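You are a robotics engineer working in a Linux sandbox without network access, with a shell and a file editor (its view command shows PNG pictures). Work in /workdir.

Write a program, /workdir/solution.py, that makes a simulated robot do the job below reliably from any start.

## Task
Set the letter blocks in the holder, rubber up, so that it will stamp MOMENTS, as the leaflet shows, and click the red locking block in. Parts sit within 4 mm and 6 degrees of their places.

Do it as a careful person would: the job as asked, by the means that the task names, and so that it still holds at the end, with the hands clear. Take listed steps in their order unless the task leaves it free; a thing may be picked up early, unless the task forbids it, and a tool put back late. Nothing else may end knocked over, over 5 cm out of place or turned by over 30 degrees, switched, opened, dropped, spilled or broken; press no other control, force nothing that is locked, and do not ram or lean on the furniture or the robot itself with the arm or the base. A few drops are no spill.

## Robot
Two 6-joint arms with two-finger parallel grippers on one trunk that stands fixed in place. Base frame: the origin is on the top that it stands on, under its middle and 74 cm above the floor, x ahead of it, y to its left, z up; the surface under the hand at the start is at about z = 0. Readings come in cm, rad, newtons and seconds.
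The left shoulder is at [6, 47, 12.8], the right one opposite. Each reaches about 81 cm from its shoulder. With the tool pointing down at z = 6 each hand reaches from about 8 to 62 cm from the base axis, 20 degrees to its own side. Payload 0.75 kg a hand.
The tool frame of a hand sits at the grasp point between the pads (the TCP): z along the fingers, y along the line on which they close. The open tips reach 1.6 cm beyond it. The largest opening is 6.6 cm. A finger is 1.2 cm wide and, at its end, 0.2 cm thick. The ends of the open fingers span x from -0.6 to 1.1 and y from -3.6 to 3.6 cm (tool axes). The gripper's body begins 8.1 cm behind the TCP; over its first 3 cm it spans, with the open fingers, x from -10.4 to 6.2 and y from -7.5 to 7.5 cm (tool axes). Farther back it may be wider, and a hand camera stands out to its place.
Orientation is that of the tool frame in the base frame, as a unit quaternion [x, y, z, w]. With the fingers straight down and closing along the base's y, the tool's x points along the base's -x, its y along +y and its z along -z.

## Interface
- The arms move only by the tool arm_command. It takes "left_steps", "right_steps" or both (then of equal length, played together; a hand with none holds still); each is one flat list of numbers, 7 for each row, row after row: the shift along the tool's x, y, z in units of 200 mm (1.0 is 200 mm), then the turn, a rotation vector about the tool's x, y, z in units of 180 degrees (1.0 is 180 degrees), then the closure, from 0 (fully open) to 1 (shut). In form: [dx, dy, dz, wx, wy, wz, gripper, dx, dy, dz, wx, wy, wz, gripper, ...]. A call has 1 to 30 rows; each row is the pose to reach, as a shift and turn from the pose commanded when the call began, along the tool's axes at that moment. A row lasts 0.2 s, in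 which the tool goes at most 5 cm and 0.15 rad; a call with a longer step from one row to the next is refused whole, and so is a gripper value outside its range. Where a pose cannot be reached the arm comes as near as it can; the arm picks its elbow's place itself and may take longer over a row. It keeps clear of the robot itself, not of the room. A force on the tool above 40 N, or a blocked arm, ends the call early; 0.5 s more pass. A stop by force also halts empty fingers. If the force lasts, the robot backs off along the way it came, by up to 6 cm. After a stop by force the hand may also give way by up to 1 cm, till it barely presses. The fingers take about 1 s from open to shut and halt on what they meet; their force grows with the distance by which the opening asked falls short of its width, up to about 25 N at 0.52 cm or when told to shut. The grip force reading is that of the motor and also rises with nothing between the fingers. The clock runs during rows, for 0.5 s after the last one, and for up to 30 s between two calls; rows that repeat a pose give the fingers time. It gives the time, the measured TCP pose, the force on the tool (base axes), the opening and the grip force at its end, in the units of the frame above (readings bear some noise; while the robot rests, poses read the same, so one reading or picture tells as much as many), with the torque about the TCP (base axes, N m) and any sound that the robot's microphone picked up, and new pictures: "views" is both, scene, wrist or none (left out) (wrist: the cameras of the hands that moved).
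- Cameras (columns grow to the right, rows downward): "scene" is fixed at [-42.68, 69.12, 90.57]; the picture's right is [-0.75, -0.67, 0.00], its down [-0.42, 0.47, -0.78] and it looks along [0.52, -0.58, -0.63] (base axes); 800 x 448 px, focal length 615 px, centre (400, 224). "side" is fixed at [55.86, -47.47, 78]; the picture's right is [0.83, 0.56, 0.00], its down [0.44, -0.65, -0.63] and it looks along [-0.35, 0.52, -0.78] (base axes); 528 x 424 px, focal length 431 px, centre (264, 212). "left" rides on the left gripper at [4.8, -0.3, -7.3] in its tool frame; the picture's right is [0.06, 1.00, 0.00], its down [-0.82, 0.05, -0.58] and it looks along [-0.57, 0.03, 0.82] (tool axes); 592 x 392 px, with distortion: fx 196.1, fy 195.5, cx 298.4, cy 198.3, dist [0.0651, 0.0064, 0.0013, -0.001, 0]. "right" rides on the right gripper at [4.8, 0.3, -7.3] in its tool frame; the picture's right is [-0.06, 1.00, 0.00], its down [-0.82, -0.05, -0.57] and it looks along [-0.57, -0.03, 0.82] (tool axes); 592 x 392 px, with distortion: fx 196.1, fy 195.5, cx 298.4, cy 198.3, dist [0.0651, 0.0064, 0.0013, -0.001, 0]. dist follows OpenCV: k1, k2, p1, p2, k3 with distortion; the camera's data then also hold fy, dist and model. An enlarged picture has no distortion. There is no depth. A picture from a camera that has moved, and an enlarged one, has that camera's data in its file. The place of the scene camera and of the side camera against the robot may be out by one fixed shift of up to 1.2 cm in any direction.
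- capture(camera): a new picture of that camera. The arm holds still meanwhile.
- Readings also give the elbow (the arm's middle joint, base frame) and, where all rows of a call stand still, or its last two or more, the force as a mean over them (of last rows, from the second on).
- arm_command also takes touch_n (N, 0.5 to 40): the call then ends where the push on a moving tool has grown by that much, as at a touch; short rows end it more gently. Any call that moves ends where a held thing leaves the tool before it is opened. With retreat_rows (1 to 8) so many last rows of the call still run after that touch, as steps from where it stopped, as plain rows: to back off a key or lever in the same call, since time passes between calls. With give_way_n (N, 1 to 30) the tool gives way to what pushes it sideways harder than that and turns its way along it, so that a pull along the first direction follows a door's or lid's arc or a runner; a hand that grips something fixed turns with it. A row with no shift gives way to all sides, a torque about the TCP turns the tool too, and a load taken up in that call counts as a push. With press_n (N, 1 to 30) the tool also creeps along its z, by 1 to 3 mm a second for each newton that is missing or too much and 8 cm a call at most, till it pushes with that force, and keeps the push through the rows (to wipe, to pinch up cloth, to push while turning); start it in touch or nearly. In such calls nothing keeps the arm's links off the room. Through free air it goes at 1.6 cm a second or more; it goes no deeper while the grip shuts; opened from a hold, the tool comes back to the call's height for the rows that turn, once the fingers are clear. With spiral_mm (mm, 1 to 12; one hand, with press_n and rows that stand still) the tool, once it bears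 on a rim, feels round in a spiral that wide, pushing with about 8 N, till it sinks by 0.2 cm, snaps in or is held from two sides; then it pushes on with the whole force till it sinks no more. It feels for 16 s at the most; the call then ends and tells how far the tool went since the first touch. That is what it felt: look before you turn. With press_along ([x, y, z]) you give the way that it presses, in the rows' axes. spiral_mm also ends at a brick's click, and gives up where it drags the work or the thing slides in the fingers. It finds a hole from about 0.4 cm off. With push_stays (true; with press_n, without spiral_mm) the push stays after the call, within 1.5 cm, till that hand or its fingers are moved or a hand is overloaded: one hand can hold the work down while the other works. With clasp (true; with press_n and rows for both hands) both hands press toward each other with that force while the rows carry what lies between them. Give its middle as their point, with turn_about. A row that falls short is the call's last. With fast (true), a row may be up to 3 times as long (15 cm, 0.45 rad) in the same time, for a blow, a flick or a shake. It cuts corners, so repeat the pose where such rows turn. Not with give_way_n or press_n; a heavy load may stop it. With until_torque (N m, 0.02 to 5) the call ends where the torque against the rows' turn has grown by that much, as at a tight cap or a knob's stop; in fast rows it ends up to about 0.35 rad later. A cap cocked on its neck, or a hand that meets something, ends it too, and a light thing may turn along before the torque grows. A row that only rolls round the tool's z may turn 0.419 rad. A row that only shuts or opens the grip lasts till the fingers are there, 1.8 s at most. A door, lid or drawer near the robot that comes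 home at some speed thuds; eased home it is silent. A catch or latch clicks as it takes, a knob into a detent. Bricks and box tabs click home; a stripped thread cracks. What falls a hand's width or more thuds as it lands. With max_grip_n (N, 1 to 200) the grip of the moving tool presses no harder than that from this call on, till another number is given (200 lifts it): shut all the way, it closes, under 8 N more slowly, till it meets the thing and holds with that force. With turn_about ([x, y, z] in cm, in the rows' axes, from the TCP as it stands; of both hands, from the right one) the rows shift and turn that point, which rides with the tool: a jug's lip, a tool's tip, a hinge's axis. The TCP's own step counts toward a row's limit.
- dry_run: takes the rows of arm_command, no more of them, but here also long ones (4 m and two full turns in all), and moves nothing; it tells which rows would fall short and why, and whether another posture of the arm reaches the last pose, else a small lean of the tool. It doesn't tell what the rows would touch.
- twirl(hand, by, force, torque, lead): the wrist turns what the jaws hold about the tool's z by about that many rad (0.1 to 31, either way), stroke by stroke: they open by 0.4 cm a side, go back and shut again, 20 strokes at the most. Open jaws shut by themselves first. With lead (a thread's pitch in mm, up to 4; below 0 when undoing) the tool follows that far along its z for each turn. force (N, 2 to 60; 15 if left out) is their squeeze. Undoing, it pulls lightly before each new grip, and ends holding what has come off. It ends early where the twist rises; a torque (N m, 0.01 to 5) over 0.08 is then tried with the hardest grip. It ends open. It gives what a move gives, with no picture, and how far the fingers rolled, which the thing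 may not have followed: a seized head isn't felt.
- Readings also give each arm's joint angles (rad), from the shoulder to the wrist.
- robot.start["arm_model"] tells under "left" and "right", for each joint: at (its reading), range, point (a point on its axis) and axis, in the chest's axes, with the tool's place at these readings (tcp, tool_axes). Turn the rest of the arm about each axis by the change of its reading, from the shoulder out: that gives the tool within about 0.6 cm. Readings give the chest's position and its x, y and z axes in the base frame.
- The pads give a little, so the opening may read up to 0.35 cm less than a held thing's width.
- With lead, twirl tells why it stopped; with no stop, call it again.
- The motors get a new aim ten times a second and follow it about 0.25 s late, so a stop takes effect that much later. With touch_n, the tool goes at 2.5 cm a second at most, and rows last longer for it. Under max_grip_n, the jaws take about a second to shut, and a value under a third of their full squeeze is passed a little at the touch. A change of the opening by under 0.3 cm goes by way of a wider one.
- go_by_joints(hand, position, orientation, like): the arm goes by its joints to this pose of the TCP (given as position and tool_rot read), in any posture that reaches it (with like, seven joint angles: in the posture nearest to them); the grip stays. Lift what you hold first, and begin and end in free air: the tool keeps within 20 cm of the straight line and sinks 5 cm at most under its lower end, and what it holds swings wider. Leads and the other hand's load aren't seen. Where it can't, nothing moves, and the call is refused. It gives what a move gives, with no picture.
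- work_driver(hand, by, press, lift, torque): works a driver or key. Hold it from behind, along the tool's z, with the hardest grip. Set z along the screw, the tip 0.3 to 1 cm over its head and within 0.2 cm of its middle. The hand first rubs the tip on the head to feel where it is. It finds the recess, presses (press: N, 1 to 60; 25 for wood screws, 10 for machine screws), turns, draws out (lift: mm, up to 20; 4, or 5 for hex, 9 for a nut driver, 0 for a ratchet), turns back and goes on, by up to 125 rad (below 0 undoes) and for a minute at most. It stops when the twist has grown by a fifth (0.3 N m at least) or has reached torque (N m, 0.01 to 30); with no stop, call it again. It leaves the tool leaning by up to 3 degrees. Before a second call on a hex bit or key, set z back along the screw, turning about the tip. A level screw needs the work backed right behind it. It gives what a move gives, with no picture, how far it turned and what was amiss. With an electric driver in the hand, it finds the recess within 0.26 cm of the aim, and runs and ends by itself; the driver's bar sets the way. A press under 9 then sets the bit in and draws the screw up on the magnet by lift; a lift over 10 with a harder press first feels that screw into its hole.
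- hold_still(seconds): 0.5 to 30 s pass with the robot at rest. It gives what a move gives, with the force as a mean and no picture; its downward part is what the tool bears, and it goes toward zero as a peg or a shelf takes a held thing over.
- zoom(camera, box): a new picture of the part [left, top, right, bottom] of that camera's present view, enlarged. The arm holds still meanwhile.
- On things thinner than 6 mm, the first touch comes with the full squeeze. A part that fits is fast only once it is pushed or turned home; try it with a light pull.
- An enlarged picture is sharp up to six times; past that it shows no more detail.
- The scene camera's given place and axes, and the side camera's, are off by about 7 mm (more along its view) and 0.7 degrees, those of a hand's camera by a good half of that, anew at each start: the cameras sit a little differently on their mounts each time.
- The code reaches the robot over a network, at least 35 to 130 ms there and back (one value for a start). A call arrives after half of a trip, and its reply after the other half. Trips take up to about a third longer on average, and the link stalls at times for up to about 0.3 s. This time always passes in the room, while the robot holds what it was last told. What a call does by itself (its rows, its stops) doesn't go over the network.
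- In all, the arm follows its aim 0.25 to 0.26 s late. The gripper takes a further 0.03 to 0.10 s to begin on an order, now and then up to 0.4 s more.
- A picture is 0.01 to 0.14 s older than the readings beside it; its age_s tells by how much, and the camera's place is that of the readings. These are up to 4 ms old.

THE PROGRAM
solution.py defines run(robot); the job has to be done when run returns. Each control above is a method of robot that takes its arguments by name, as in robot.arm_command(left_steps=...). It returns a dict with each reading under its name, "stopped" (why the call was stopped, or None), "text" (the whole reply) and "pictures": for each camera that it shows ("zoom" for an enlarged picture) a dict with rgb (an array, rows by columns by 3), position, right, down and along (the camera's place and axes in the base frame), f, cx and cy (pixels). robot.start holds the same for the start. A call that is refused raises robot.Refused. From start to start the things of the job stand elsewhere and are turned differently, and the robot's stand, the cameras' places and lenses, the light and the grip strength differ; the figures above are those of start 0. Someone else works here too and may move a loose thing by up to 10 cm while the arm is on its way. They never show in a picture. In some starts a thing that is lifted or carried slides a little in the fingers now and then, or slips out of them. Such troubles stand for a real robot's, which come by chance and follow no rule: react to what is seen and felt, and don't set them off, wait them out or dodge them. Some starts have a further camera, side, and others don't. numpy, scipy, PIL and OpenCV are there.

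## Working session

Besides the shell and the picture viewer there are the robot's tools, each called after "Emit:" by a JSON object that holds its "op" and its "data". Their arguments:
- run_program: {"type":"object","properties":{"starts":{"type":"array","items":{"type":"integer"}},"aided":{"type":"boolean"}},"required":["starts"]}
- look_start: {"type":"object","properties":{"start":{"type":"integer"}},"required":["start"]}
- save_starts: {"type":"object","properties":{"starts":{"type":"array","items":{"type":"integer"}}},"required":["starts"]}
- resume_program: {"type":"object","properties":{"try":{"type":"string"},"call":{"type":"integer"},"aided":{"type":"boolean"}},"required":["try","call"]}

Start 0 reads:
time_s: 0.0
left_position: [32.43, 13.95, 25.34]
left_tool_rot: [0.002, 1.0, 0.007, -0.005]
left_wrist_force: [0.4, 0.3, 0.2]
left_ft_torque: [0.01, -0.03, -0.03]
left_finger_gap: 6.6
left_finger_force: 0.0
left_joint angles: [0.897, 0.244, 0.0, 1.164, 0.0, 1.751, 0.892]
left_elbow: [13.79, 36.98, 40.49]
right_position: [33.39, -11.25, 22.0]
right_tool_rot: [-0.002, 1.0, -0.007, -0.003]
right_wrist_force: [0.2, 0.7, 0.3]
right_ft_torque: [0.01, 0.0, 0.0]
right_finger_gap: 6.6
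right_finger_force: 0.2
right_joint angles: [0.918, 0.335, 0.0, 1.143, -0.002, 1.681, 0.915]
right_elbow: [15.59, -34.74, 39.16]
chest position: [-0.0, -0.0, 12.81]
chest axes: [[1.0, 0.0004, 0.0], [-0.0004, 1.0, 0.0], [0.0, 0.0, 1.0]]
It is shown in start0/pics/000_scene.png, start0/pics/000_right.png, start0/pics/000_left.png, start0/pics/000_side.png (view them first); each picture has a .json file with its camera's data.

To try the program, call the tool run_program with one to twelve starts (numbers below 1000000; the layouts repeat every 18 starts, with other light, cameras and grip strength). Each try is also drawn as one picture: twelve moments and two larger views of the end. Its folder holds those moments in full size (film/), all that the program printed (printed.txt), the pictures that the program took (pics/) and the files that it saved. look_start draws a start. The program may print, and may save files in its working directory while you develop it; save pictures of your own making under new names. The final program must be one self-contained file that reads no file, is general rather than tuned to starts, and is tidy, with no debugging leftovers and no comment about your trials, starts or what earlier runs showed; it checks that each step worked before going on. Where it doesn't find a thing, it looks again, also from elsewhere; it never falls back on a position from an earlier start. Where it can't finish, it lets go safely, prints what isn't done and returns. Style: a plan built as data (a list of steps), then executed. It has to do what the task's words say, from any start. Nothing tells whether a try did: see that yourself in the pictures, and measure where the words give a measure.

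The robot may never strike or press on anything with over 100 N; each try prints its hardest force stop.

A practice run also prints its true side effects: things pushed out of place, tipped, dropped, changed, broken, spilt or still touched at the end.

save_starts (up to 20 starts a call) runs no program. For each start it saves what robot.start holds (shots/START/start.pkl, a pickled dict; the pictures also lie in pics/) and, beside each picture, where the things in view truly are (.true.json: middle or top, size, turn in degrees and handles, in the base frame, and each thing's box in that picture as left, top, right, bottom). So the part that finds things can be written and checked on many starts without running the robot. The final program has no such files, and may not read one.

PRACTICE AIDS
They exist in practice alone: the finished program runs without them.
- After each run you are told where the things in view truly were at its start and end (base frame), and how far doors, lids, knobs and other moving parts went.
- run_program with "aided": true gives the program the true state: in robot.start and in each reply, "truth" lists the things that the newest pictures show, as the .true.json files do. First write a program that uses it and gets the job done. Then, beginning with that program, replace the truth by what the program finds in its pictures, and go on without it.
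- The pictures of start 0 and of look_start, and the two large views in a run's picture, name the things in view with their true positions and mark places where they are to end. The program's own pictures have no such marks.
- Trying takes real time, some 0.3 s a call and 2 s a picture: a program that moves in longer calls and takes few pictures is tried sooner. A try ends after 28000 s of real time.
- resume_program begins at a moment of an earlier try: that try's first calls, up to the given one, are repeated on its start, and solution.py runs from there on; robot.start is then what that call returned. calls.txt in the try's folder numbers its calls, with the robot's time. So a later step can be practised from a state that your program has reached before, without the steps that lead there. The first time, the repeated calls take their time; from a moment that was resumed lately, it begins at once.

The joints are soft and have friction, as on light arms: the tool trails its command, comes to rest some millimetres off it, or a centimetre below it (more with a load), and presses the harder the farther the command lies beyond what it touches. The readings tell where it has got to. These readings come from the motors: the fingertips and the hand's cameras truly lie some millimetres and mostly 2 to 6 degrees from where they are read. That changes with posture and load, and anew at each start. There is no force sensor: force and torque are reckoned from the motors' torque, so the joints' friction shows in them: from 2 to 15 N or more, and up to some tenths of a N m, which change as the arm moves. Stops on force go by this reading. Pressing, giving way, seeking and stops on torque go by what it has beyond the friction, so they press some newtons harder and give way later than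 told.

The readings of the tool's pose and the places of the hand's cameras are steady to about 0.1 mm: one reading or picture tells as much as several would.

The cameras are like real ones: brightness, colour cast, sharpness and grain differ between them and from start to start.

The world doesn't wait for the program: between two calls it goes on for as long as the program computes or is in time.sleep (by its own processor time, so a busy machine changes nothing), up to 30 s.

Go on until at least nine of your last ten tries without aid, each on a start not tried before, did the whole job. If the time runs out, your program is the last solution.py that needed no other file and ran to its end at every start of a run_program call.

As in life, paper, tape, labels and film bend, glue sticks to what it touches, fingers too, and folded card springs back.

```bash
cd /workdir; ls -laR . | head -50; cat start0/pics/*.json; nproc; free -g; python3 -V
```

```text
.:
total 16
drwxr-xr-x  4 agent agent 4096 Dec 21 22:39 .
drwxr-xr-x 22 root  root  4096 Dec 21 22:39 ..
drwxr-xr-x  2 agent agent 4096 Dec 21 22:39 pics
drwxr-xr-x  3 agent agent 4096 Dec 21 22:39 start0

./pics:
total 8
drwxr-xr-x 2 agent agent 4096 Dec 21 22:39 .
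drwxr-xr-x 4 agent agent 4096 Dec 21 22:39 ..

./start0:
total 12
drwxr-xr-x 3 agent agent 4096 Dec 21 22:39 .
drwxr-xr-x 4 agent agent 4096 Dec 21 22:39 ..
drwxr-xr-x 2 agent agent 4096 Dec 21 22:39 pics

./start0/pics:
total 1388
drwxr-xr-x 2 agent agent   4096 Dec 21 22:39 .
drwxr-xr-x 3 agent agent   4096 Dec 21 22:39 ..
-rw-r--r-- 1 agent agent    270 Jan  1  1970 000_left.json
-rw-r--r-- 1 agent agent 301178 Jan  1  1970 000_left.png
-rw-r--r-- 1 agent agent    272 Jan  1  1970 000_right.json
-rw-r--r-- 1 agent agent 284668 Jan  1  1970 000_right.png
-rw-r--r-- 1 agent agent    196 Jan  1  1970 000_scene.json
-rw-r--r-- 1 agent agent 446234 Jan  1  1970 000_scene.png
-rw-r--r-- 1 agent agent    194 Jan  1  1970 000_side.json
-rw-r--r-- 1 agent agent 359757 Jan  1  1970 000_side.png
{"position": [27.66, 13.6, 32.72], "right": [-0.0551, 0.9984, 0.0139], "down": [0.8223, 0.0374, 0.5679], "along": [0.5664, 0.0427, -0.8229], "f": 196.1, "cx": 298.4, "cy": 198.3, "fy": 195.5, "dist": [0.0651, 0.0064, 0.0013, -0.001, 0], "model": "radial", "age_s": 0.05}{"position": [28.62, -10.89, 29.28], "right": [0.0582, 0.9982, -0.014], "down": [0.821, -0.0399, 0.5696], "along": [0.568, -0.0446, -0.8219], "f": 196.1, "cx": 298.4, "cy": 198.3, "fy": 195.5, "dist": [0.0651, 0.0064, 0.0013, -0.001, 0], "model": "radial", "age_s": 0.015}{"position": [-42.68, 69.12, 90.57], "right": [-0.7453, -0.6668, 0.0], "down": [-0.4175, 0.4667, -0.7796], "along": [0.5198, -0.581, -0.6262], "f": 615.4, "cx": 400.0, "cy": 224.0, "age_s": 0.078}{"position": [55.86, -47.47, 78.0], "right": [0.8268, 0.5625, 0.0], "down": [0.4389, -0.6451, -0.6255], "along": [-0.3519, 0.5171, -0.7802], "f": 430.7, "cx": 264.0, "cy": 212.0, "age_s": 0.058}2
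               total        used        free      shared  buff/cache   available
Mem:               3           0           3           0           0           3
Swap:              0           0           0
Python 3.13.15
```

View /workdir/start0/pics/000_scene.png

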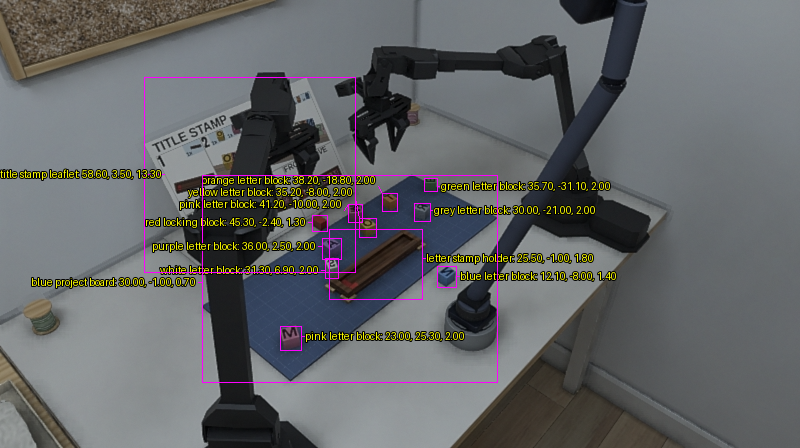

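View /workdir/start0/pics/000_right.png

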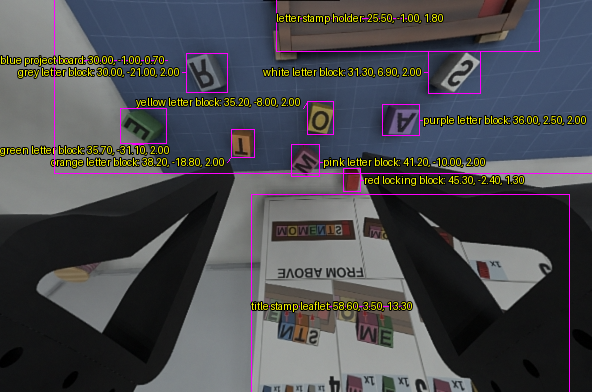

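View /workdir/start0/pics/000_left.png

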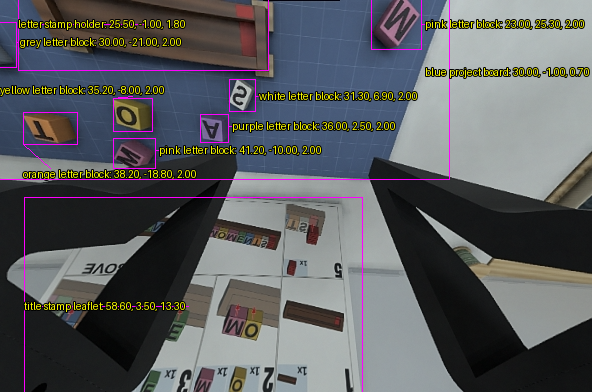

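View /workdir/start0/pics/000_side.png

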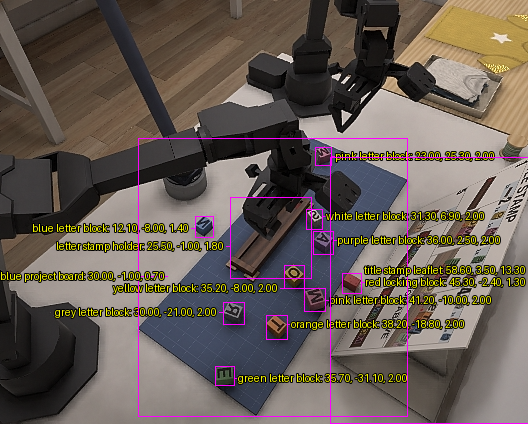

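Emit:
{"op": "save_starts", "data": {"starts": [0,1,2,3,4,5,6,7,8,9,10,11,12,13,14,15,16,17]}}

```text
shots/0: start.pkl, pics/000_scene.true.json, pics/000_right.true.json, pics/000_left.true.json, pics/000_side.true.json
shots/1: start.pkl, pics/000_scene.true.json, pics/000_right.true.json, pics/000_left.true.json, pics/000_side.true.json
shots/2: start.pkl, pics/000_scene.true.json, pics/000_right.true.json, pics/000_left.true.json, pics/000_side.true.json
shots/3: start.pkl, pics/000_scene.true.json, pics/000_right.true.json, pics/000_left.true.json, pics/000_side.true.json
shots/4: start.pkl, pics/000_scene.true.json, pics/000_right.true.json, pics/000_left.true.json, pics/000_side.true.json
shots/5: start.pkl, pics/000_scene.true.json, pics/000_right.true.json, pics/000_left.true.json, pics/000_side.true.json
shots/6: start.pkl, pics/000_scene.true.json, pics/000_right.true.json, pics/000_left.true.json, pics/000_side.true.json
shots/7: start.pkl, pics/000_scene.true.json, pics/000_right.true.json, pics/000_left.true.json, pics/000_side.true.json
shots/8: start.pkl, pics/000_scene.true.json, pics/000_right.true.json, pics/000_left.true.json, pics/000_side.true.json
shots/9: start.pkl, pics/000_scene.true.json, pics/000_right.true.json, pics/000_left.true.json, pics/000_side.true.json
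shots/10: start.pkl, pics/000_scene.true.json, pics/000_right.true.json, pics/000_left.true.json, pics/000_side.true.json
shots/11: start.pkl, pics/000_scene.true.json, pics/000_right.true.json, pics/000_left.true.json, pics/000_side.true.json
shots/12: start.pkl, pics/000_scene.true.json, pics/000_right.true.json, pics/000_left.true.json, pics/000_side.true.json
shots/13: start.pkl, pics/000_scene.true.json, pics/000_right.true.json, pics/000_left.true.json, pics/000_side.true.json
shots/14: start.pkl, pics/000_scene.true.json, pics/000_right.true.json, pics/000_left.true.json, pics/000_side.true.json
shots/15: start.pkl, pics/000_scene.true.json, pics/000_right.true.json, pics/000_left.true.json, pics/000_side.true.json
shots/16: start.pkl, pics/000_scene.true.json, pics/000_right.true.json, pics/000_left.true.json, pics/000_side.true.json
shots/17: start.pkl, pics/000_scene.true.json, pics/000_right.true.json, pics/000_left.true.json, pics/000_side.true.json
```

```bash
cd /workdir; ls -R shots/0 shots/1; cat shots/0/pics/000_scene.true.json; echo; python3 -c "
import pickle,pprint
d=pickle.load(open('shots/0/start.pkl','rb'))
for k,v in d.items():
    if k=='pictures':
        for c,p in v.items(): print(c,{a:(b if a!='rgb' else b.shape) for a,b in p.items()})
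    else: print(k,':',end=' '); pprint.pprint(v,width=200)
"; pip list 2>/dev/null
```

```text
shots/0:
pics
start.pkl

shots/0/pics:
000_left.json
000_left.png
000_left.true.json
000_right.json
000_right.png
000_right.true.json
000_scene.json
000_scene.png
000_scene.true.json
000_side.json
000_side.png
000_side.true.json

shots/1:
pics
start.pkl

shots/1/pics:
000_left.json
000_left.png
000_left.true.json
000_right.json
000_right.png
000_right.true.json
000_scene.json
000_scene.png
000_scene.true.json
000_side.json
000_side.png
000_side.true.json
{"time_s": 0.0, "things": [{"name": "pink letter block", "centre": [41.2, -10.0, 2.0], "size": [3.1, 3.0, 2.8], "yaw": 141.0, "tilt": 0, "foot_top_z": [0.6, 3.5], "box": [348, 204, 362, 222]}, {"name": "yellow letter block", "centre": [35.2, -8.0, 2.0], "size": [2.7, 3.0, 2.8], "yaw": 76.0, "tilt": 0, "foot_top_z": [0.6, 3.5], "box": [359, 218, 376, 237]}, {"name": "pink letter block", "centre": [23.0, 25.3, 2.0], "size": [3.1, 3.0, 2.8], "yaw": -119.0, "tilt": 0, "foot_top_z": [0.6, 3.5], "box": [280, 326, 301, 350]}, {"name": "green letter block", "centre": [35.7, -31.1, 2.0], "size": [2.2, 3.0, 2.8], "yaw": 131.0, "tilt": 0, "foot_top_z": [0.6, 3.5], "box": [424, 178, 437, 191]}, {"name": "blue letter block", "centre": [12.1, -8.0, 1.4], "size": [2.5, 3.0, 2.8], "yaw": -3.0, "tilt": 0, "foot_top_z": [0.0, 2.9], "box": [437, 266, 456, 287]}, {"name": "orange letter block", "centre": [38.2, -18.8, 2.0], "size": [2.4, 3.0, 2.8], "yaw": -98.0, "tilt": 0, "foot_top_z": [0.6, 3.5], "box": [382, 193, 397, 211]}, {"name": "white letter block", "centre": [31.3, 6.9, 2.0], "size": [2.0, 3.0, 2.8], "yaw": 62.0, "tilt": 0, "foot_top_z": [0.6, 3.5], "box": [325, 258, 338, 278]}, {"name": "red locking block", "centre": [45.3, -2.4, 1.3],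 "size": [2.0, 3.0, 2.5], "yaw": 89.0, "tilt": 0, "foot_top_z": [0.0, 2.5], "box": [312, 215, 327, 231]}, {"name": "grey letter block", "centre": [30.0, -21.0, 2.0], "size": [2.4, 3.0, 2.8], "yaw": -78.0, "tilt": 0, "foot_top_z": [0.6, 3.5], "box": [414, 203, 430, 221]}, {"name": "letter stamp holder", "centre": [25.5, -1.0, 1.8], "size": [22.8, 5.5, 2.3], "yaw": -90.0, "tilt": 0, "foot_top_z": [0.6, 2.9], "box": [329, 229, 422, 299]}, {"name": "blue project board", "centre": [30.0, -1.0, 0.7], "size": [64.0, 27.0, 1.4], "yaw": -90.0, "tilt": 0, "foot_top_z": [0.0, 1.4], "box": [202, 175, 497, 382]}, {"name": "purple letter block", "centre": [36.0, 2.5, 2.0], "size": [2.8, 3.0, 2.8], "yaw": -95.0, "tilt": 0, "foot_top_z": [0.6, 3.5], "box": [322, 238, 341, 259]}, {"name": "title stamp leaflet", "centre": [58.6, 3.5, 13.3], "size": [42.0, 19.3, 26.5], "yaw": -91.0, "tilt": 0, "foot_top_z": [0.0, 26.5], "box": [144, 77, 355, 272]}]}
stopped : None
text : ('time_s: 0.0\n'
 'left_position: [32.43, 13.95, 25.34]\n'
 'left_tool_rot: [0.002, 1.0, 0.007, -0.005]\n'
 'left_wrist_force: [0.4, 0.3, 0.2]\n'
 'left_ft_torque: [0.01, -0.03, -0.03]\n'
 'left_finger_gap: 6.6\n'
 'left_finger_force: 0.0\n'
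 'left_joint angles: [0.897, 0.244, 0.0, 1.164, 0.0, 1.751, 0.892]\n'
 'left_elbow: [13.79, 36.98, 40.49]\n'
 'right_position: [33.39, -11.25, 22.0]\n'
 'right_tool_rot: [-0.002, 1.0, -0.007, -0.003]\n'
 'right_wrist_force: [0.2, 0.7, 0.3]\n'
 'right_ft_torque: [0.01, 0.0, 0.0]\n'
 'right_finger_gap: 6.6\n'
 'right_finger_force: 0.2\n'
 'right_joint angles: [0.918, 0.335, 0.0, 1.143, -0.002, 1.681, 0.915]\n'
 'right_elbow: [15.59, -34.74, 39.16]\n'
 'chest position: [-0.0, -0.0, 12.81]\n'
 'chest axes: [[1.0, 0.0004, 0.0], [-0.0004, 1.0, 0.0], [0.0, 0.0, 1.0]]')
time_s : 0.0
left_position : [32.43, 13.95, 25.34]
left_tool_rot : [0.002, 1.0, 0.007, -0.005]
left_wrist_force : [0.4, 0.3, 0.2]
left_ft_torque : [0.01, -0.03, -0.03]
left_finger_gap : 6.6
left_finger_force : 0.0
left_joint angles : [0.897, 0.244, 0.0, 1.164, 0.0, 1.751, 0.892]
left_elbow : [13.79, 36.98, 40.49]
right_position : [33.39, -11.25, 22.0]
right_tool_rot : [-0.002, 1.0, -0.007, -0.003]
right_wrist_force : [0.2, 0.7, 0.3]
right_ft_torque : [0.01, 0.0, 0.0]
right_finger_gap : 6.6
right_finger_force : 0.2
right_joint angles : [0.918, 0.335, 0.0, 1.143, -0.002, 1.681, 0.915]
right_elbow : [15.59, -34.74, 39.16]
chest position : [-0.0, -0.0, 12.81]
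chest axes : [[1.0, 0.0004, 0.0], [-0.0004, 1.0, 0.0], [0.0, 0.0, 1.0]]
scene {'position': array([-42.68,  69.12,  90.57]), 'right': array([-0.7453, -0.6668,  0.    ]), 'down': array([-0.4175,  0.4667, -0.7796]), 'along': array([ 0.5198, -0.581 , -0.6262]), 'f': 615.4, 'cx': 400.0, 'cy': 224.0, 'age_s': 0.078, 'rgb': (448, 800, 3)}
right {'position': array([ 28.62, -10.89,  29.28]), 'right': array([ 0.0582,  0.9982, -0.014 ]), 'down': array([ 0.821 , -0.0399,  0.5696]), 'along': array([ 0.568 , -0.0446, -0.8219]), 'f': 196.1, 'cx': 298.4, 'cy': 198.3, 'fy': 195.5, 'dist': array([ 0.0651,  0.0064,  0.0013, -0.001 ,  0.    ]), 'model': 'radial', 'age_s': 0.015, 'rgb': (392, 592, 3)}
left {'position': array([27.66, 13.6 , 32.72]), 'right': array([-0.0551,  0.9984,  0.0139]), 'down': array([0.8223, 0.0374, 0.5679]), 'along': array([ 0.5664,  0.0427, -0.8229]), 'f': 196.1, 'cx': 298.4, 'cy': 198.3, 'fy': 195.5, 'dist': array([ 0.0651,  0.0064,  0.0013, -0.001 ,  0.    ]), 'model': 'radial', 'age_s': 0.05, 'rgb': (392, 592, 3)}
side {'position': array([ 55.86, -47.47,  78.  ]), 'right': array([0.8268, 0.5625, 0.    ]), 'down': array([ 0.4389, -0.6451, -0.6255]), 'along': array([-0.3519,  0.5171, -0.7802]), 'f': 430.7, 'cx': 264.0, 'cy': 212.0, 'age_s': 0.058, 'rgb': (424, 528, 3)}
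arm_model : {'left': {'at': [0.89675, 0.24487, 0.0, 1.16379, 0.0, 1.75004, 0.89186],
          'axis': [[0.0, 0.0, -1.0], [0.7813, 0.6242, 0.0], [0.0, 0.0, 0.0], [0.7813, 0.6242, 0.0], [-0.616, 0.771, -0.1615], [0.7813, 0.6242, 0.0001], [0.0106, -0.0133, 0.9999]],
          'point': [[6.0, 47.0, -4.8], [6.0, 47.0, 0.0], [6.0, 47.0, 0.0], [14.15, 36.81, 27.67], [26.47, 21.39, 30.9], [32.63, 13.67, 32.51], [32.51, 13.81, 22.04]],
          'range': [[-3.05433, 3.05433], [-1.81514, 1.22173], [0.0, 0.0], [0.03491, 3.10669], [-3.05433, 3.05433], [-1.8326, 2.19911], [-3.05433, 3.05433]],
          'slides': [False, False, False, False, False, False, False],
          'tcp': [32.42, 13.94, 12.54],
          'tool_axes': [[-0.9999, 0.004, 0.0098], [0.0041, 0.9999, 0.0133], [-0.0098, 0.0133, -0.9999]]},
 'right': {'at': [0.91752, 0.33475, 0.0, 1.14249, -0.0014, 1.68023, 0.91403],
           'axis': [[0.0, 0.0, 1.0], [-0.7941, 0.6078, 0.0], [0.0, 0.0, 0.0], [-0.7941, 0.6078, 0.0], [0.6052, 0.7906, 0.0934], [-0.794, 0.6079, -0.0014], [-0.0085, -0.0134, -0.9999]],
           'point': [[6.0, -47.0, -4.8], [6.0, -47.0, 0.0], [6.0, -47.0, 0.0], [15.41, -34.71, 26.38], [27.51, -18.9, 28.25], [33.56, -10.99, 29.19], [33.48, -11.13, 18.71]],
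           'range': [[-3.05433, 3.05433], [-1.81514, 1.22173], [0.0, 0.0], [0.03491, 3.10669], [-3.05433, 3.05433], [-1.8326, 2.19911], [-3.05433, 3.05433]],
           'slides': [False, False, False, False, False, False, False],
           'tcp': [33.4, -11.26, 9.21],
           'tool_axes': [[-1.0, -0.0024, 0.0078], [-0.0025, 0.9999, -0.0134], [-0.0077, -0.0134, -0.9999]]}}
```

```bash
cd /workdir; mkdir -p v; python3 -c "
import pickle,numpy as np,cv2
for g in range(3):
    rows=[]
    for s in range(g*6,g*6+6):
        d=pickle.load(open(f'shots/{s}/start.pkl','rb'))
        print(s,[ (c,p['rgb'].shape,p['f']) for c,p in d['pictures'].items()], d['pictures']['side']['position'])
        rows.append(cv2.resize(d['pictures']['scene']['rgb'],(800,448)))
    im=np.vstack([np.hstack(rows[i:i+2]) for i in (0,2,4)])
    cv2.imwrite(f'v/scenes{g}.png',im[...,::-1])
"
```

```text
0 [('scene', (448, 800, 3), 615.4), ('right', (392, 592, 3), 196.1), ('left', (392, 592, 3), 196.1), ('side', (424, 528, 3), 430.7)] [ 55.86 -47.47  78.  ]
1 [('scene', (448, 800, 3), 615.4), ('right', (392, 592, 3), 196.1), ('left', (392, 592, 3), 196.1), ('side', (424, 528, 3), 462.9)] [42.23 43.79 81.21]
2 [('scene', (448, 800, 3), 598.1), ('right', (392, 592, 3), 196.1), ('left', (392, 592, 3), 196.1), ('side', (424, 528, 3), 582.5)] [ -9.87 -32.55 127.26]
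3 [('scene', (448, 800, 3), 615.4), ('right', (392, 592, 3), 196.1), ('left', (392, 592, 3), 196.1), ('side', (424, 528, 3), 489.8)] [  4.84  -1.31 100.92]
4 [('scene', (448, 800, 3), 561.2), ('right', (392, 592, 3), 196.1), ('left', (392, 592, 3), 196.1), ('side', (424, 528, 3), 483.4)] [  8.88 -21.71  99.34]
5 [('scene', (448, 800, 3), 605.3), ('right', (392, 592, 3), 196.1), ('left', (392, 592, 3), 196.1), ('side', (424, 528, 3), 582.5)] [-33.08  77.87  94.17]
6 [('scene', (448, 800, 3), 615.4), ('right', (392, 592, 3), 196.1), ('left', (392, 592, 3), 196.1), ('side', (424, 528, 3), 582.5)] [-80.49 107.84 120.22]
7 [('scene', (448, 800, 3), 615.4), ('right', (392, 592, 3), 196.1), ('left', (392, 592, 3), 196.1), ('side', (424, 528, 3), 502.1)] [-27.14  42.22  78.44]
8 [('scene', (448, 800, 3), 615.4), ('right', (392, 592, 3), 196.1), ('left', (392, 592, 3), 196.1), ('side', (424, 528, 3), 480.0)] [46.32 60.99 58.81]
9 [('scene', (448, 800, 3), 615.4), ('right', (392, 592, 3), 196.1), ('left', (392, 592, 3), 196.1), ('side', (424, 528, 3), 486.1)] [49.85 63.95 71.07]
10 [('scene', (448, 800, 3), 484.5), ('right', (392, 592, 3), 196.1), ('left', (392, 592, 3), 196.1), ('side', (424, 528, 3), 422.5)] [ 13.41   1.73 100.74]
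11 [('scene', (448, 800, 3), 615.4), ('right', (392, 592, 3), 196.1), ('left', (392, 592, 3), 196.1), ('side', (424, 528, 3), 582.5)] [-15.36 -45.35  77.12]
12 [('scene', (448, 800, 3), 615.4), ('right', (392, 592, 3), 196.1), ('left', (392, 592, 3), 196.1), ('side', (424, 528, 3), 445.1)] [  5.99 -26.75  93.94]
13 [('scene', (448, 800, 3), 615.4), ('right', (392, 592, 3), 196.1), ('left', (392, 592, 3), 196.1), ('side', (424, 528, 3), 532.0)] [ 22.26  73.92 117.88]
14 [('scene', (448, 800, 3), 615.4), ('right', (392, 592, 3), 196.1), ('left', (392, 592, 3), 196.1), ('side', (424, 528, 3), 582.5)] [27.5  95.23 80.05]
15 [('scene', (448, 800, 3), 614.3), ('right', (392, 592, 3), 196.1), ('left', (392, 592, 3), 196.1), ('side', (424, 528, 3), 540.8)] [-39.59  43.9   57.86]
16 [('scene', (448, 800, 3), 600.2), ('right', (392, 592, 3), 196.1), ('left', (392, 592, 3), 196.1), ('side', (424, 528, 3), 582.5)] [-56.21  96.1  150.59]
17 [('scene', (448, 800, 3), 615.4), ('right', (392, 592, 3), 196.1), ('left', (392, 592, 3), 196.1), ('side', (424, 528, 3), 548.4)] [-28.95  48.43  63.43]
```

View /workdir/v/scenes0.png

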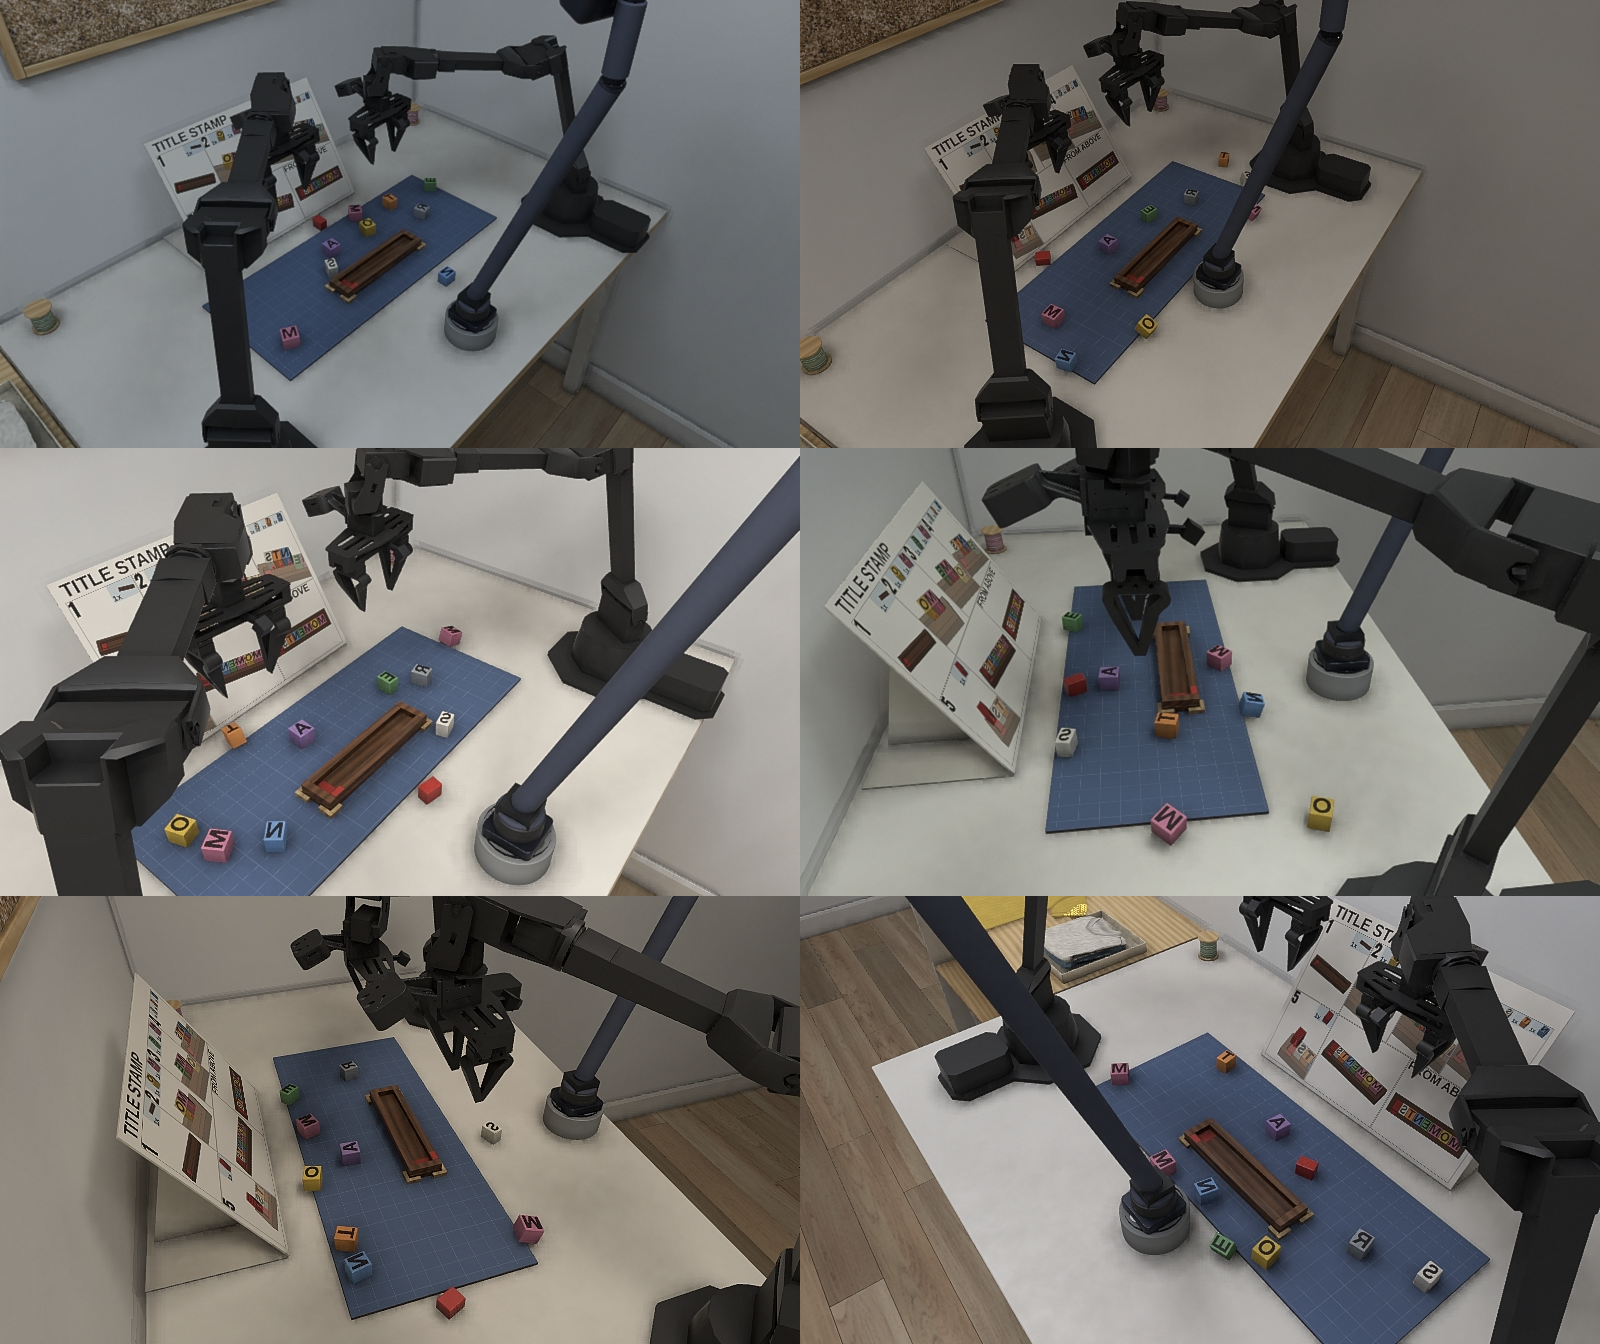

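```bash
cd /workdir; cat > solution.py <<'EOF'
import numpy as np, pickle
from scipy.spatial.transform import Rotation as Ro
def run(robot):
    s=robot.start
    print(s.keys()); 
    print(dir(robot))
    def mv(hand,p,R,cur,g=0,**k):
        p0=np.array(cur[0]);R0=cur[1]
        d=R0.T@(np.array(p)-p0); w=Ro.from_matrix(R0.T@R).as_rotvec()
        n=int(max(np.linalg.norm(d)/3,np.linalg.norm(w)/0.12))+1
        rows=[]
        for i in range(1,n+1): rows+=list(d*i/n/20)+list(w*i/n/np.pi)+[g]
        r=robot.arm_command(**{hand+'_steps':rows},**k)
        print(r['text'])
        return (np.array(p),R),r
    D=np.diag([-1.,1,-1])
    L=(s['left_position'],Ro.from_quat(s['left_tool_rot']).as_matrix())
    Rr=(s['right_position'],Ro.from_quat(s['right_tool_rot']).as_matrix())
    L,r=mv('left',[30,40,25],D,L)
    Rr,r=mv('right',[30,-40,25],D,Rr,views='both')
    r=robot.zoom(camera='scene',box=[140,70,360,275]); print(r['text'])
    r=robot.zoom(camera='scene',box=[320,220,430,305])
    Ry=Ro.from_euler('y',-30,degrees=True).as_matrix()
    Rr,r=mv('right',[40,0,20],Ry@D,Rr,views='wrist')
    r=robot.zoom(camera='right',box=[150,50,450,330]); print(r['text'])
    Ry=Ro.from_euler('y',20,degrees=True).as_matrix()
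    Rr,r=mv('right',[24,0,12],D,Rr,views='wrist')
    r=robot.zoom(camera='right',box=[100,0,500,200]); 
    Rr,r=mv('right',[24,7,8],D,Rr,views='wrist')
    r=robot.zoom(camera='right',box=[200,50,400,200]); 
    Rr,r=mv('right',[24,-9,8],D,Rr,views='wrist')
    r=robot.zoom(camera='right',box=[200,50,400,200]); 
    print({k:v for k,v in r['pictures']['zoom'].items() if k!='rgb'})
EOF
```

```text
(no output)
```

Emit:
{"op": "run_program", "data": {"starts": [0], "aided": true}}

```text
start 0: the program ran to its end; ended at 15 s after 12 calls; force stops 0; side effects: none; picture: runs/002_start0/film.png
truly, at the start (base frame, cm): pink letter block middle [41.2, -10.0, 2.0], turned 141.0 degrees; yellow letter block middle [35.2, -8.0, 2.0], turned 76.0 degrees; pink letter block middle [23.0, 25.3, 2.0], turned -119.0 degrees; green letter block middle [35.7, -31.1, 2.0], turned 131.0 degrees; blue letter block middle [12.1, -8.0, 1.4], turned -3.0 degrees; orange letter block middle [38.2, -18.8, 2.0], turned -98.0 degrees; white letter block middle [31.3, 6.9, 2.0], turned 62.0 degrees; red locking block middle [45.3, -2.4, 1.3], turned 89.0 degrees; grey letter block middle [30.0, -21.0, 2.0], turned -78.0 degrees; letter stamp holder middle [25.5, -1.0, 1.8], turned -90.0 degrees; blue project board middle [30.0, -1.0, 0.7], turned -90.0 degrees; purple letter block middle [36.0, 2.5, 2.0], turned -95.0 degrees; title stamp leaflet middle [58.6, 3.5, 13.3], turned -91.0 degrees
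truly, at the end (base frame, cm): pink letter block middle [41.2, -10.0, 2.0], turned 141.0 degrees; yellow letter block middle [35.2, -8.0, 2.0], turned 76.0 degrees; pink letter block middle [23.0, 25.3, 2.0], turned -119.0 degrees; green letter block middle [35.7, -31.1, 2.0], turned 131.0 degrees; blue letter block middle [12.1, -8.0, 1.4], turned -3.0 degrees; orange letter block middle [38.2, -18.8, 2.0], turned -98.0 degrees; white letter block middle [31.3, 6.9, 2.0], turned 62.0 degrees; red locking block middle [45.3, -2.4, 1.3], turned 89.0 degrees; letter stamp holder middle [25.5, -1.0, 1.8], turned -90.0 degrees; blue project board middle [30.0, -1.0, 0.7], turned -90.0 degrees; grey letter block middle [30.0, -21.0, 2.0], turned -78.0 degrees; purple letter block middle [36.0, 2.5, 2.0], turned -95.0 degrees; title stamp leaflet middle [58.6, 3.5, 13.3], turned -91.0 degrees; green twine spool middle [61.5, 54.0, 2.5], turned 90.0 degrees; folded cream baby top middle [40.2, 73.6, 3.4], turned -89.0 degrees; folded blue baby top middle [40.4, 73.8, 1.4], turned -91.0 degrees
0.002, 1.0, -0.004, -0.002]
left_wrist_force: [2.8, -0.6, 1.2]
left_ft_torque: [-0.02, -0.08, 0.01]
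left_finger_gap: 6.6
left_finger_force: 0.1
left_joint angles: [0.276, -0.354, 0.0, 1.861, 0.01, 1.639, 0.279]
left_elbow: [1.44, 48.47, 42.96]
right_position: [24.31, -0.03, 11.24]
right_tool_rot: [0.001, 1.0, -0.01, 0.002]
right_wrist_force: [2.1, 7.6, 0.2]
right_ft_torque: [-0.12, -0.01, 0.01]
right_finger_gap: 6.6
right_finger_force: 0.1
right_joint angles: [1.203, 0.562, 0.0, 1.134, -0.01, 1.463, 1.204]
right_elbow: [13.45, -27.46, 35.22]
right joints allow a turn about the tool's z of: [1.745, -4.189]
chest position: [-0.0, -0.0, 12.81]
chest axes: [[1.0, 0.0, 0.0], [0.0, 1.0, 0.0], [0.0, 0.0, 1.0]]
time_s: 12.5
left_position: [30.01, 39.98, 24.96]
left_tool_rot: [-0.002, 1.0, -0.004, -0.002]
left_wrist_force: [2.2, -0.3, 0.4]
left_ft_torque: [0.03, -0.09, 0.02]
left_finger_gap: 6.6
left_finger_force: 0.1
left_joint angles: [0.276, -0.354, 0.0, 1.861, 0.01, 1.639, 0.279]
left_elbow: [1.03, 48.28, 43.06]
right_position: [24.28, 6.94, 8.2]
right_tool_rot: [0.002, 1.0, -0.002, 0.005]
right_wrist_force: [-2.6, -7.6, -1.8]
right_ft_torque: [0.06, -0.02, 0.04]
right_finger_gap: 6.6
right_finger_force: 0.0
right_joint angles: [1.246, 0.885, 0.0, 0.653, -0.009, 1.606, 1.25]
right_elbow: [14.27, -21.18, 26.91]
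right joints allow a turn about the tool's z of: [1.745, -4.189]
chest position: [-0.0, -0.0, 12.81]
chest axes: [[1.0, 0.0, 0.0], [0.0, 1.0, 0.0], [0.0, 0.0, 1.0]]
time_s: 14.6
left_position: [30.0, 39.98, 24.96]
left_tool_rot: [-0.002, 1.0, -0.004, -0.002]
left_wrist_force: [2.8, -0.7, -0.1]
left_ft_torque: [0.02, -0.06, 0.0]
left_finger_gap: 6.6
left_finger_force: 0.1
left_joint angles: [0.276, -0.356, 0.0, 1.862, 0.01, 1.639, 0.279]
left_elbow: [1.03, 48.28, 43.06]
right_position: [24.21, -8.83, 7.54]
right_tool_rot: [0.002, 1.0, -0.007, 0.001]
right_wrist_force: [2.6, 4.6, -0.2]
right_ft_torque: [-0.08, 0.03, 0.0]
right_finger_gap: 6.6
right_finger_force: 0.1
right_joint angles: [1.129, 0.316, 0.0, 1.663, -0.007, 1.173, 1.134]
right_elbow: [12.61, -33.01, 39.55]
right joints allow a turn about the tool's z of: [1.92, -4.189]
chest position: [-0.0, -0.0, 12.81]
chest axes: [[1.0, 0.0, 0.0], [0.0, 1.0, 0.0], [0.0, 0.0, 1.0]]
{'position': array([19.35, -8.5 , 14.71]), 'right': array([ 0.0641,  0.9978, -0.0149]), 'down': array([ 0.8153, -0.0438,  0.5773]), 'along': array([ 0.5755, -0.0491, -0.8163]), 'f': 528.7, 'cx': 291.3, 'cy': 387.8, 'age_s': 0.032}
```

```bash
cd /workdir; ls -R runs/002_start0; cat runs/002_start0/calls.txt; head -80 runs/002_start0/printed.txt
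```

```text
runs/002_start0:
calls.txt
film
film.png
pics
printed.txt
solution.py

runs/002_start0/film:
00_0s.png
01_0s.png
02_5s.png
03_5s.png
04_5s.png
05_5s.png
06_11s.png
07_11s.png
08_11s.png
09_11s.png
10_15s.png
11_15s.png

runs/002_start0/pics:
000_left.json
000_left.png
000_right.json
000_right.png
000_scene.json
000_scene.png
000_side.json
000_side.png
002_right.json
002_right.png
002_scene.json
002_scene.png
003_zoom.json
003_zoom.png
004_zoom.json
004_zoom.png
005_right.json
005_right.png
006_zoom.json
006_zoom.png
007_right.json
007_right.png
009_zoom.json
009_zoom.png
010_right.json
010_right.png
011_zoom.json
011_zoom.png
012_right.json
012_right.png
013_zoom.json
013_zoom.png
1 2.4 s arm_command
2 5.1 s arm_command
3 5.3 s zoom
4 5.5 s zoom
5 9.0 s arm_command
6 9.2 s zoom
7 11.1 s arm_command
8 11.2 s zoom
9 12.5 s arm_command
10 12.7 s zoom
11 14.6 s arm_command
12 14.7 s zoom
dict_keys(['stopped', 'text', 'time_s', 'left_position', 'left_tool_rot', 'left_wrist_force', 'left_ft_torque', 'left_finger_gap', 'left_finger_force', 'left_joint angles', 'left_elbow', 'right_position', 'right_tool_rot', 'right_wrist_force', 'right_ft_torque', 'right_finger_gap', 'right_finger_force', 'right_joint angles', 'right_elbow', 'chest position', 'chest axes', 'truth', 'pictures', 'arm_model'])
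['Refused', '__class__', '__delattr__', '__dict__', '__dir__', '__doc__', '__eq__', '__firstlineno__', '__format__', '__ge__', '__getattr__', '__getattribute__', '__getstate__', '__gt__', '__hash__', '__init__', '__init_subclass__', '__le__', '__lt__', '__module__', '__ne__', '__new__', '__reduce__', '__reduce_ex__', '__repr__', '__setattr__', '__sizeof__', '__static_attributes__', '__str__', '__subclasshook__', '__weakref__', '_answer', '_n', 'start']
time_s: 2.4
left_position: [30.16, 39.91, 25.03]
left_tool_rot: [-0.002, 1.0, -0.004, -0.001]
left_wrist_force: [3.2, -0.6, 1.2]
left_ft_torque: [-0.01, -0.08, 0.02]
left_finger_gap: 6.6
left_finger_force: 0.0
left_joint angles: [0.278, -0.353, 0.0, 1.857, 0.01, 1.637, 0.281]
left_elbow: [1.44, 48.47, 42.96]
right_position: [33.38, -11.28, 22.01]
right_tool_rot: [-0.001, 1.0, -0.007, -0.003]
right_wrist_force: [-1.4, 0.2, -1.6]
right_ft_torque: [0.1, -0.04, 0.04]
right_finger_gap: 6.6
right_finger_force: 0.0
right_joint angles: [0.918, 0.335, 0.0, 1.141, -0.002, 1.682, 0.915]
right_elbow: [15.59, -34.74, 39.16]
left joints allow a turn about the tool's z of: [3.316, -2.793]
chest position: [-0.0, -0.0, 12.81]
chest axes: [[1.0, 0.0, 0.0], [0.0, 1.0, 0.0], [0.0, 0.0, 1.0]]
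time_s: 5.1
left_position: [30.09, 39.93, 24.99]
left_tool_rot: [-0.002, 1.0, -0.004, -0.002]
left_wrist_force: [3.4, -1.1, 0.9]
left_ft_torque: [0.02, -0.08, 0.04]
left_finger_gap: 6.6
left_finger_force: 0.1
left_joint angles: [0.278, -0.353, 0.0, 1.859, 0.01, 1.639, 0.279]
left_elbow: [1.44, 48.47, 42.96]
right_position: [30.18, -39.84, 24.95]
right_tool_rot: [0.002, 1.0, 0.005, -0.002]
right_wrist_force: [2.2, 1.0, 1.0]
right_ft_torque: [-0.01, -0.09, -0.03]
right_finger_gap: 6.6
right_finger_force: 0.0
right_joint angles: [0.281, -0.349, 0.0, 1.857, 0.009, 1.637, 0.283]
right_elbow: [1.54, -48.0, 43.06]
right joints allow a turn about the tool's z of: [2.793, -3.316]
chest position: [-0.0, -0.0, 12.81]
chest axes: [[1.0, 0.0, 0.0], [0.0, 1.0, 0.0], [0.0, 0.0, 1.0]]
2.19 times; it has an f, cx and cy of its own
time_s: 9.0
left_position: [30.05, 39.95, 24.97]
left_tool_rot: [-0.002, 1.0, -0.004, -0.002]
left_wrist_force: [2.2, -0.8, 0.1]
left_ft_torque: [0.02, -0.04, 0.01]
left_finger_gap: 6.6
left_finger_force: 0.0
left_joint angles: [0.276, -0.354, 0.0, 1.861, 0.01, 1.639, 0.279]
left_elbow: [1.44, 48.47, 42.96]
right_position: [39.9, -0.08, 20.27]
right_tool_rot: [0.001, 0.967, 0.001, 0.255]
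right_wrist_force: [-3.2, -6.2, -2.0]
right_ft_torque: [0.05, 0.01, 0.01]
right_finger_gap: 6.6
right_finger_force: 0.1
right_joint angles: [1.098, 0.66, 0.0, 0.752, -0.456, 1.485, 1.082]
right_elbow: [16.46, -26.55, 32.75]
right joints allow a turn about the tool's z of: [1.92, -4.014]
chest position: [-0.0, -0.0, 12.81]
chest axes: [[1.0, 0.0, 0.0], [0.0, 1.0, 0.0], [0.0, 0.0, 1.0]]
1.44 times; it has an f, cx and cy of its own
time_s: 11.1
left_position: [30.03, 39.97, 24.97]
left_tool_rot: [-0.002, 1.0, -0.004, -0.002]
left_wrist_force: [2.8, -0.6, 1.2]
left_ft_torque: [-0.02, -0.08, 0.01]
left_finger_gap: 6.6
left_finger_force: 0.1
left_joint angles: [0.276, -0.354, 0.0, 1.861, 0.01, 1.639, 0.279]
left_elbow: [1.44, 48.47, 42.96]
right_position: [24.31, -0.03, 11.24]
right_tool_rot: [0.001, 1.0, -0.01, 0.002]
right_wrist_force: [2.1, 7.6, 0.2]
right_ft_torque: [-0.12, -0.01, 0.01]
right_finger_gap: 6.6
right_finger_force: 0.1
right_joint angles: [1.203, 0.562, 0.0, 1.134, -0.01, 1.463, 1.204]
```

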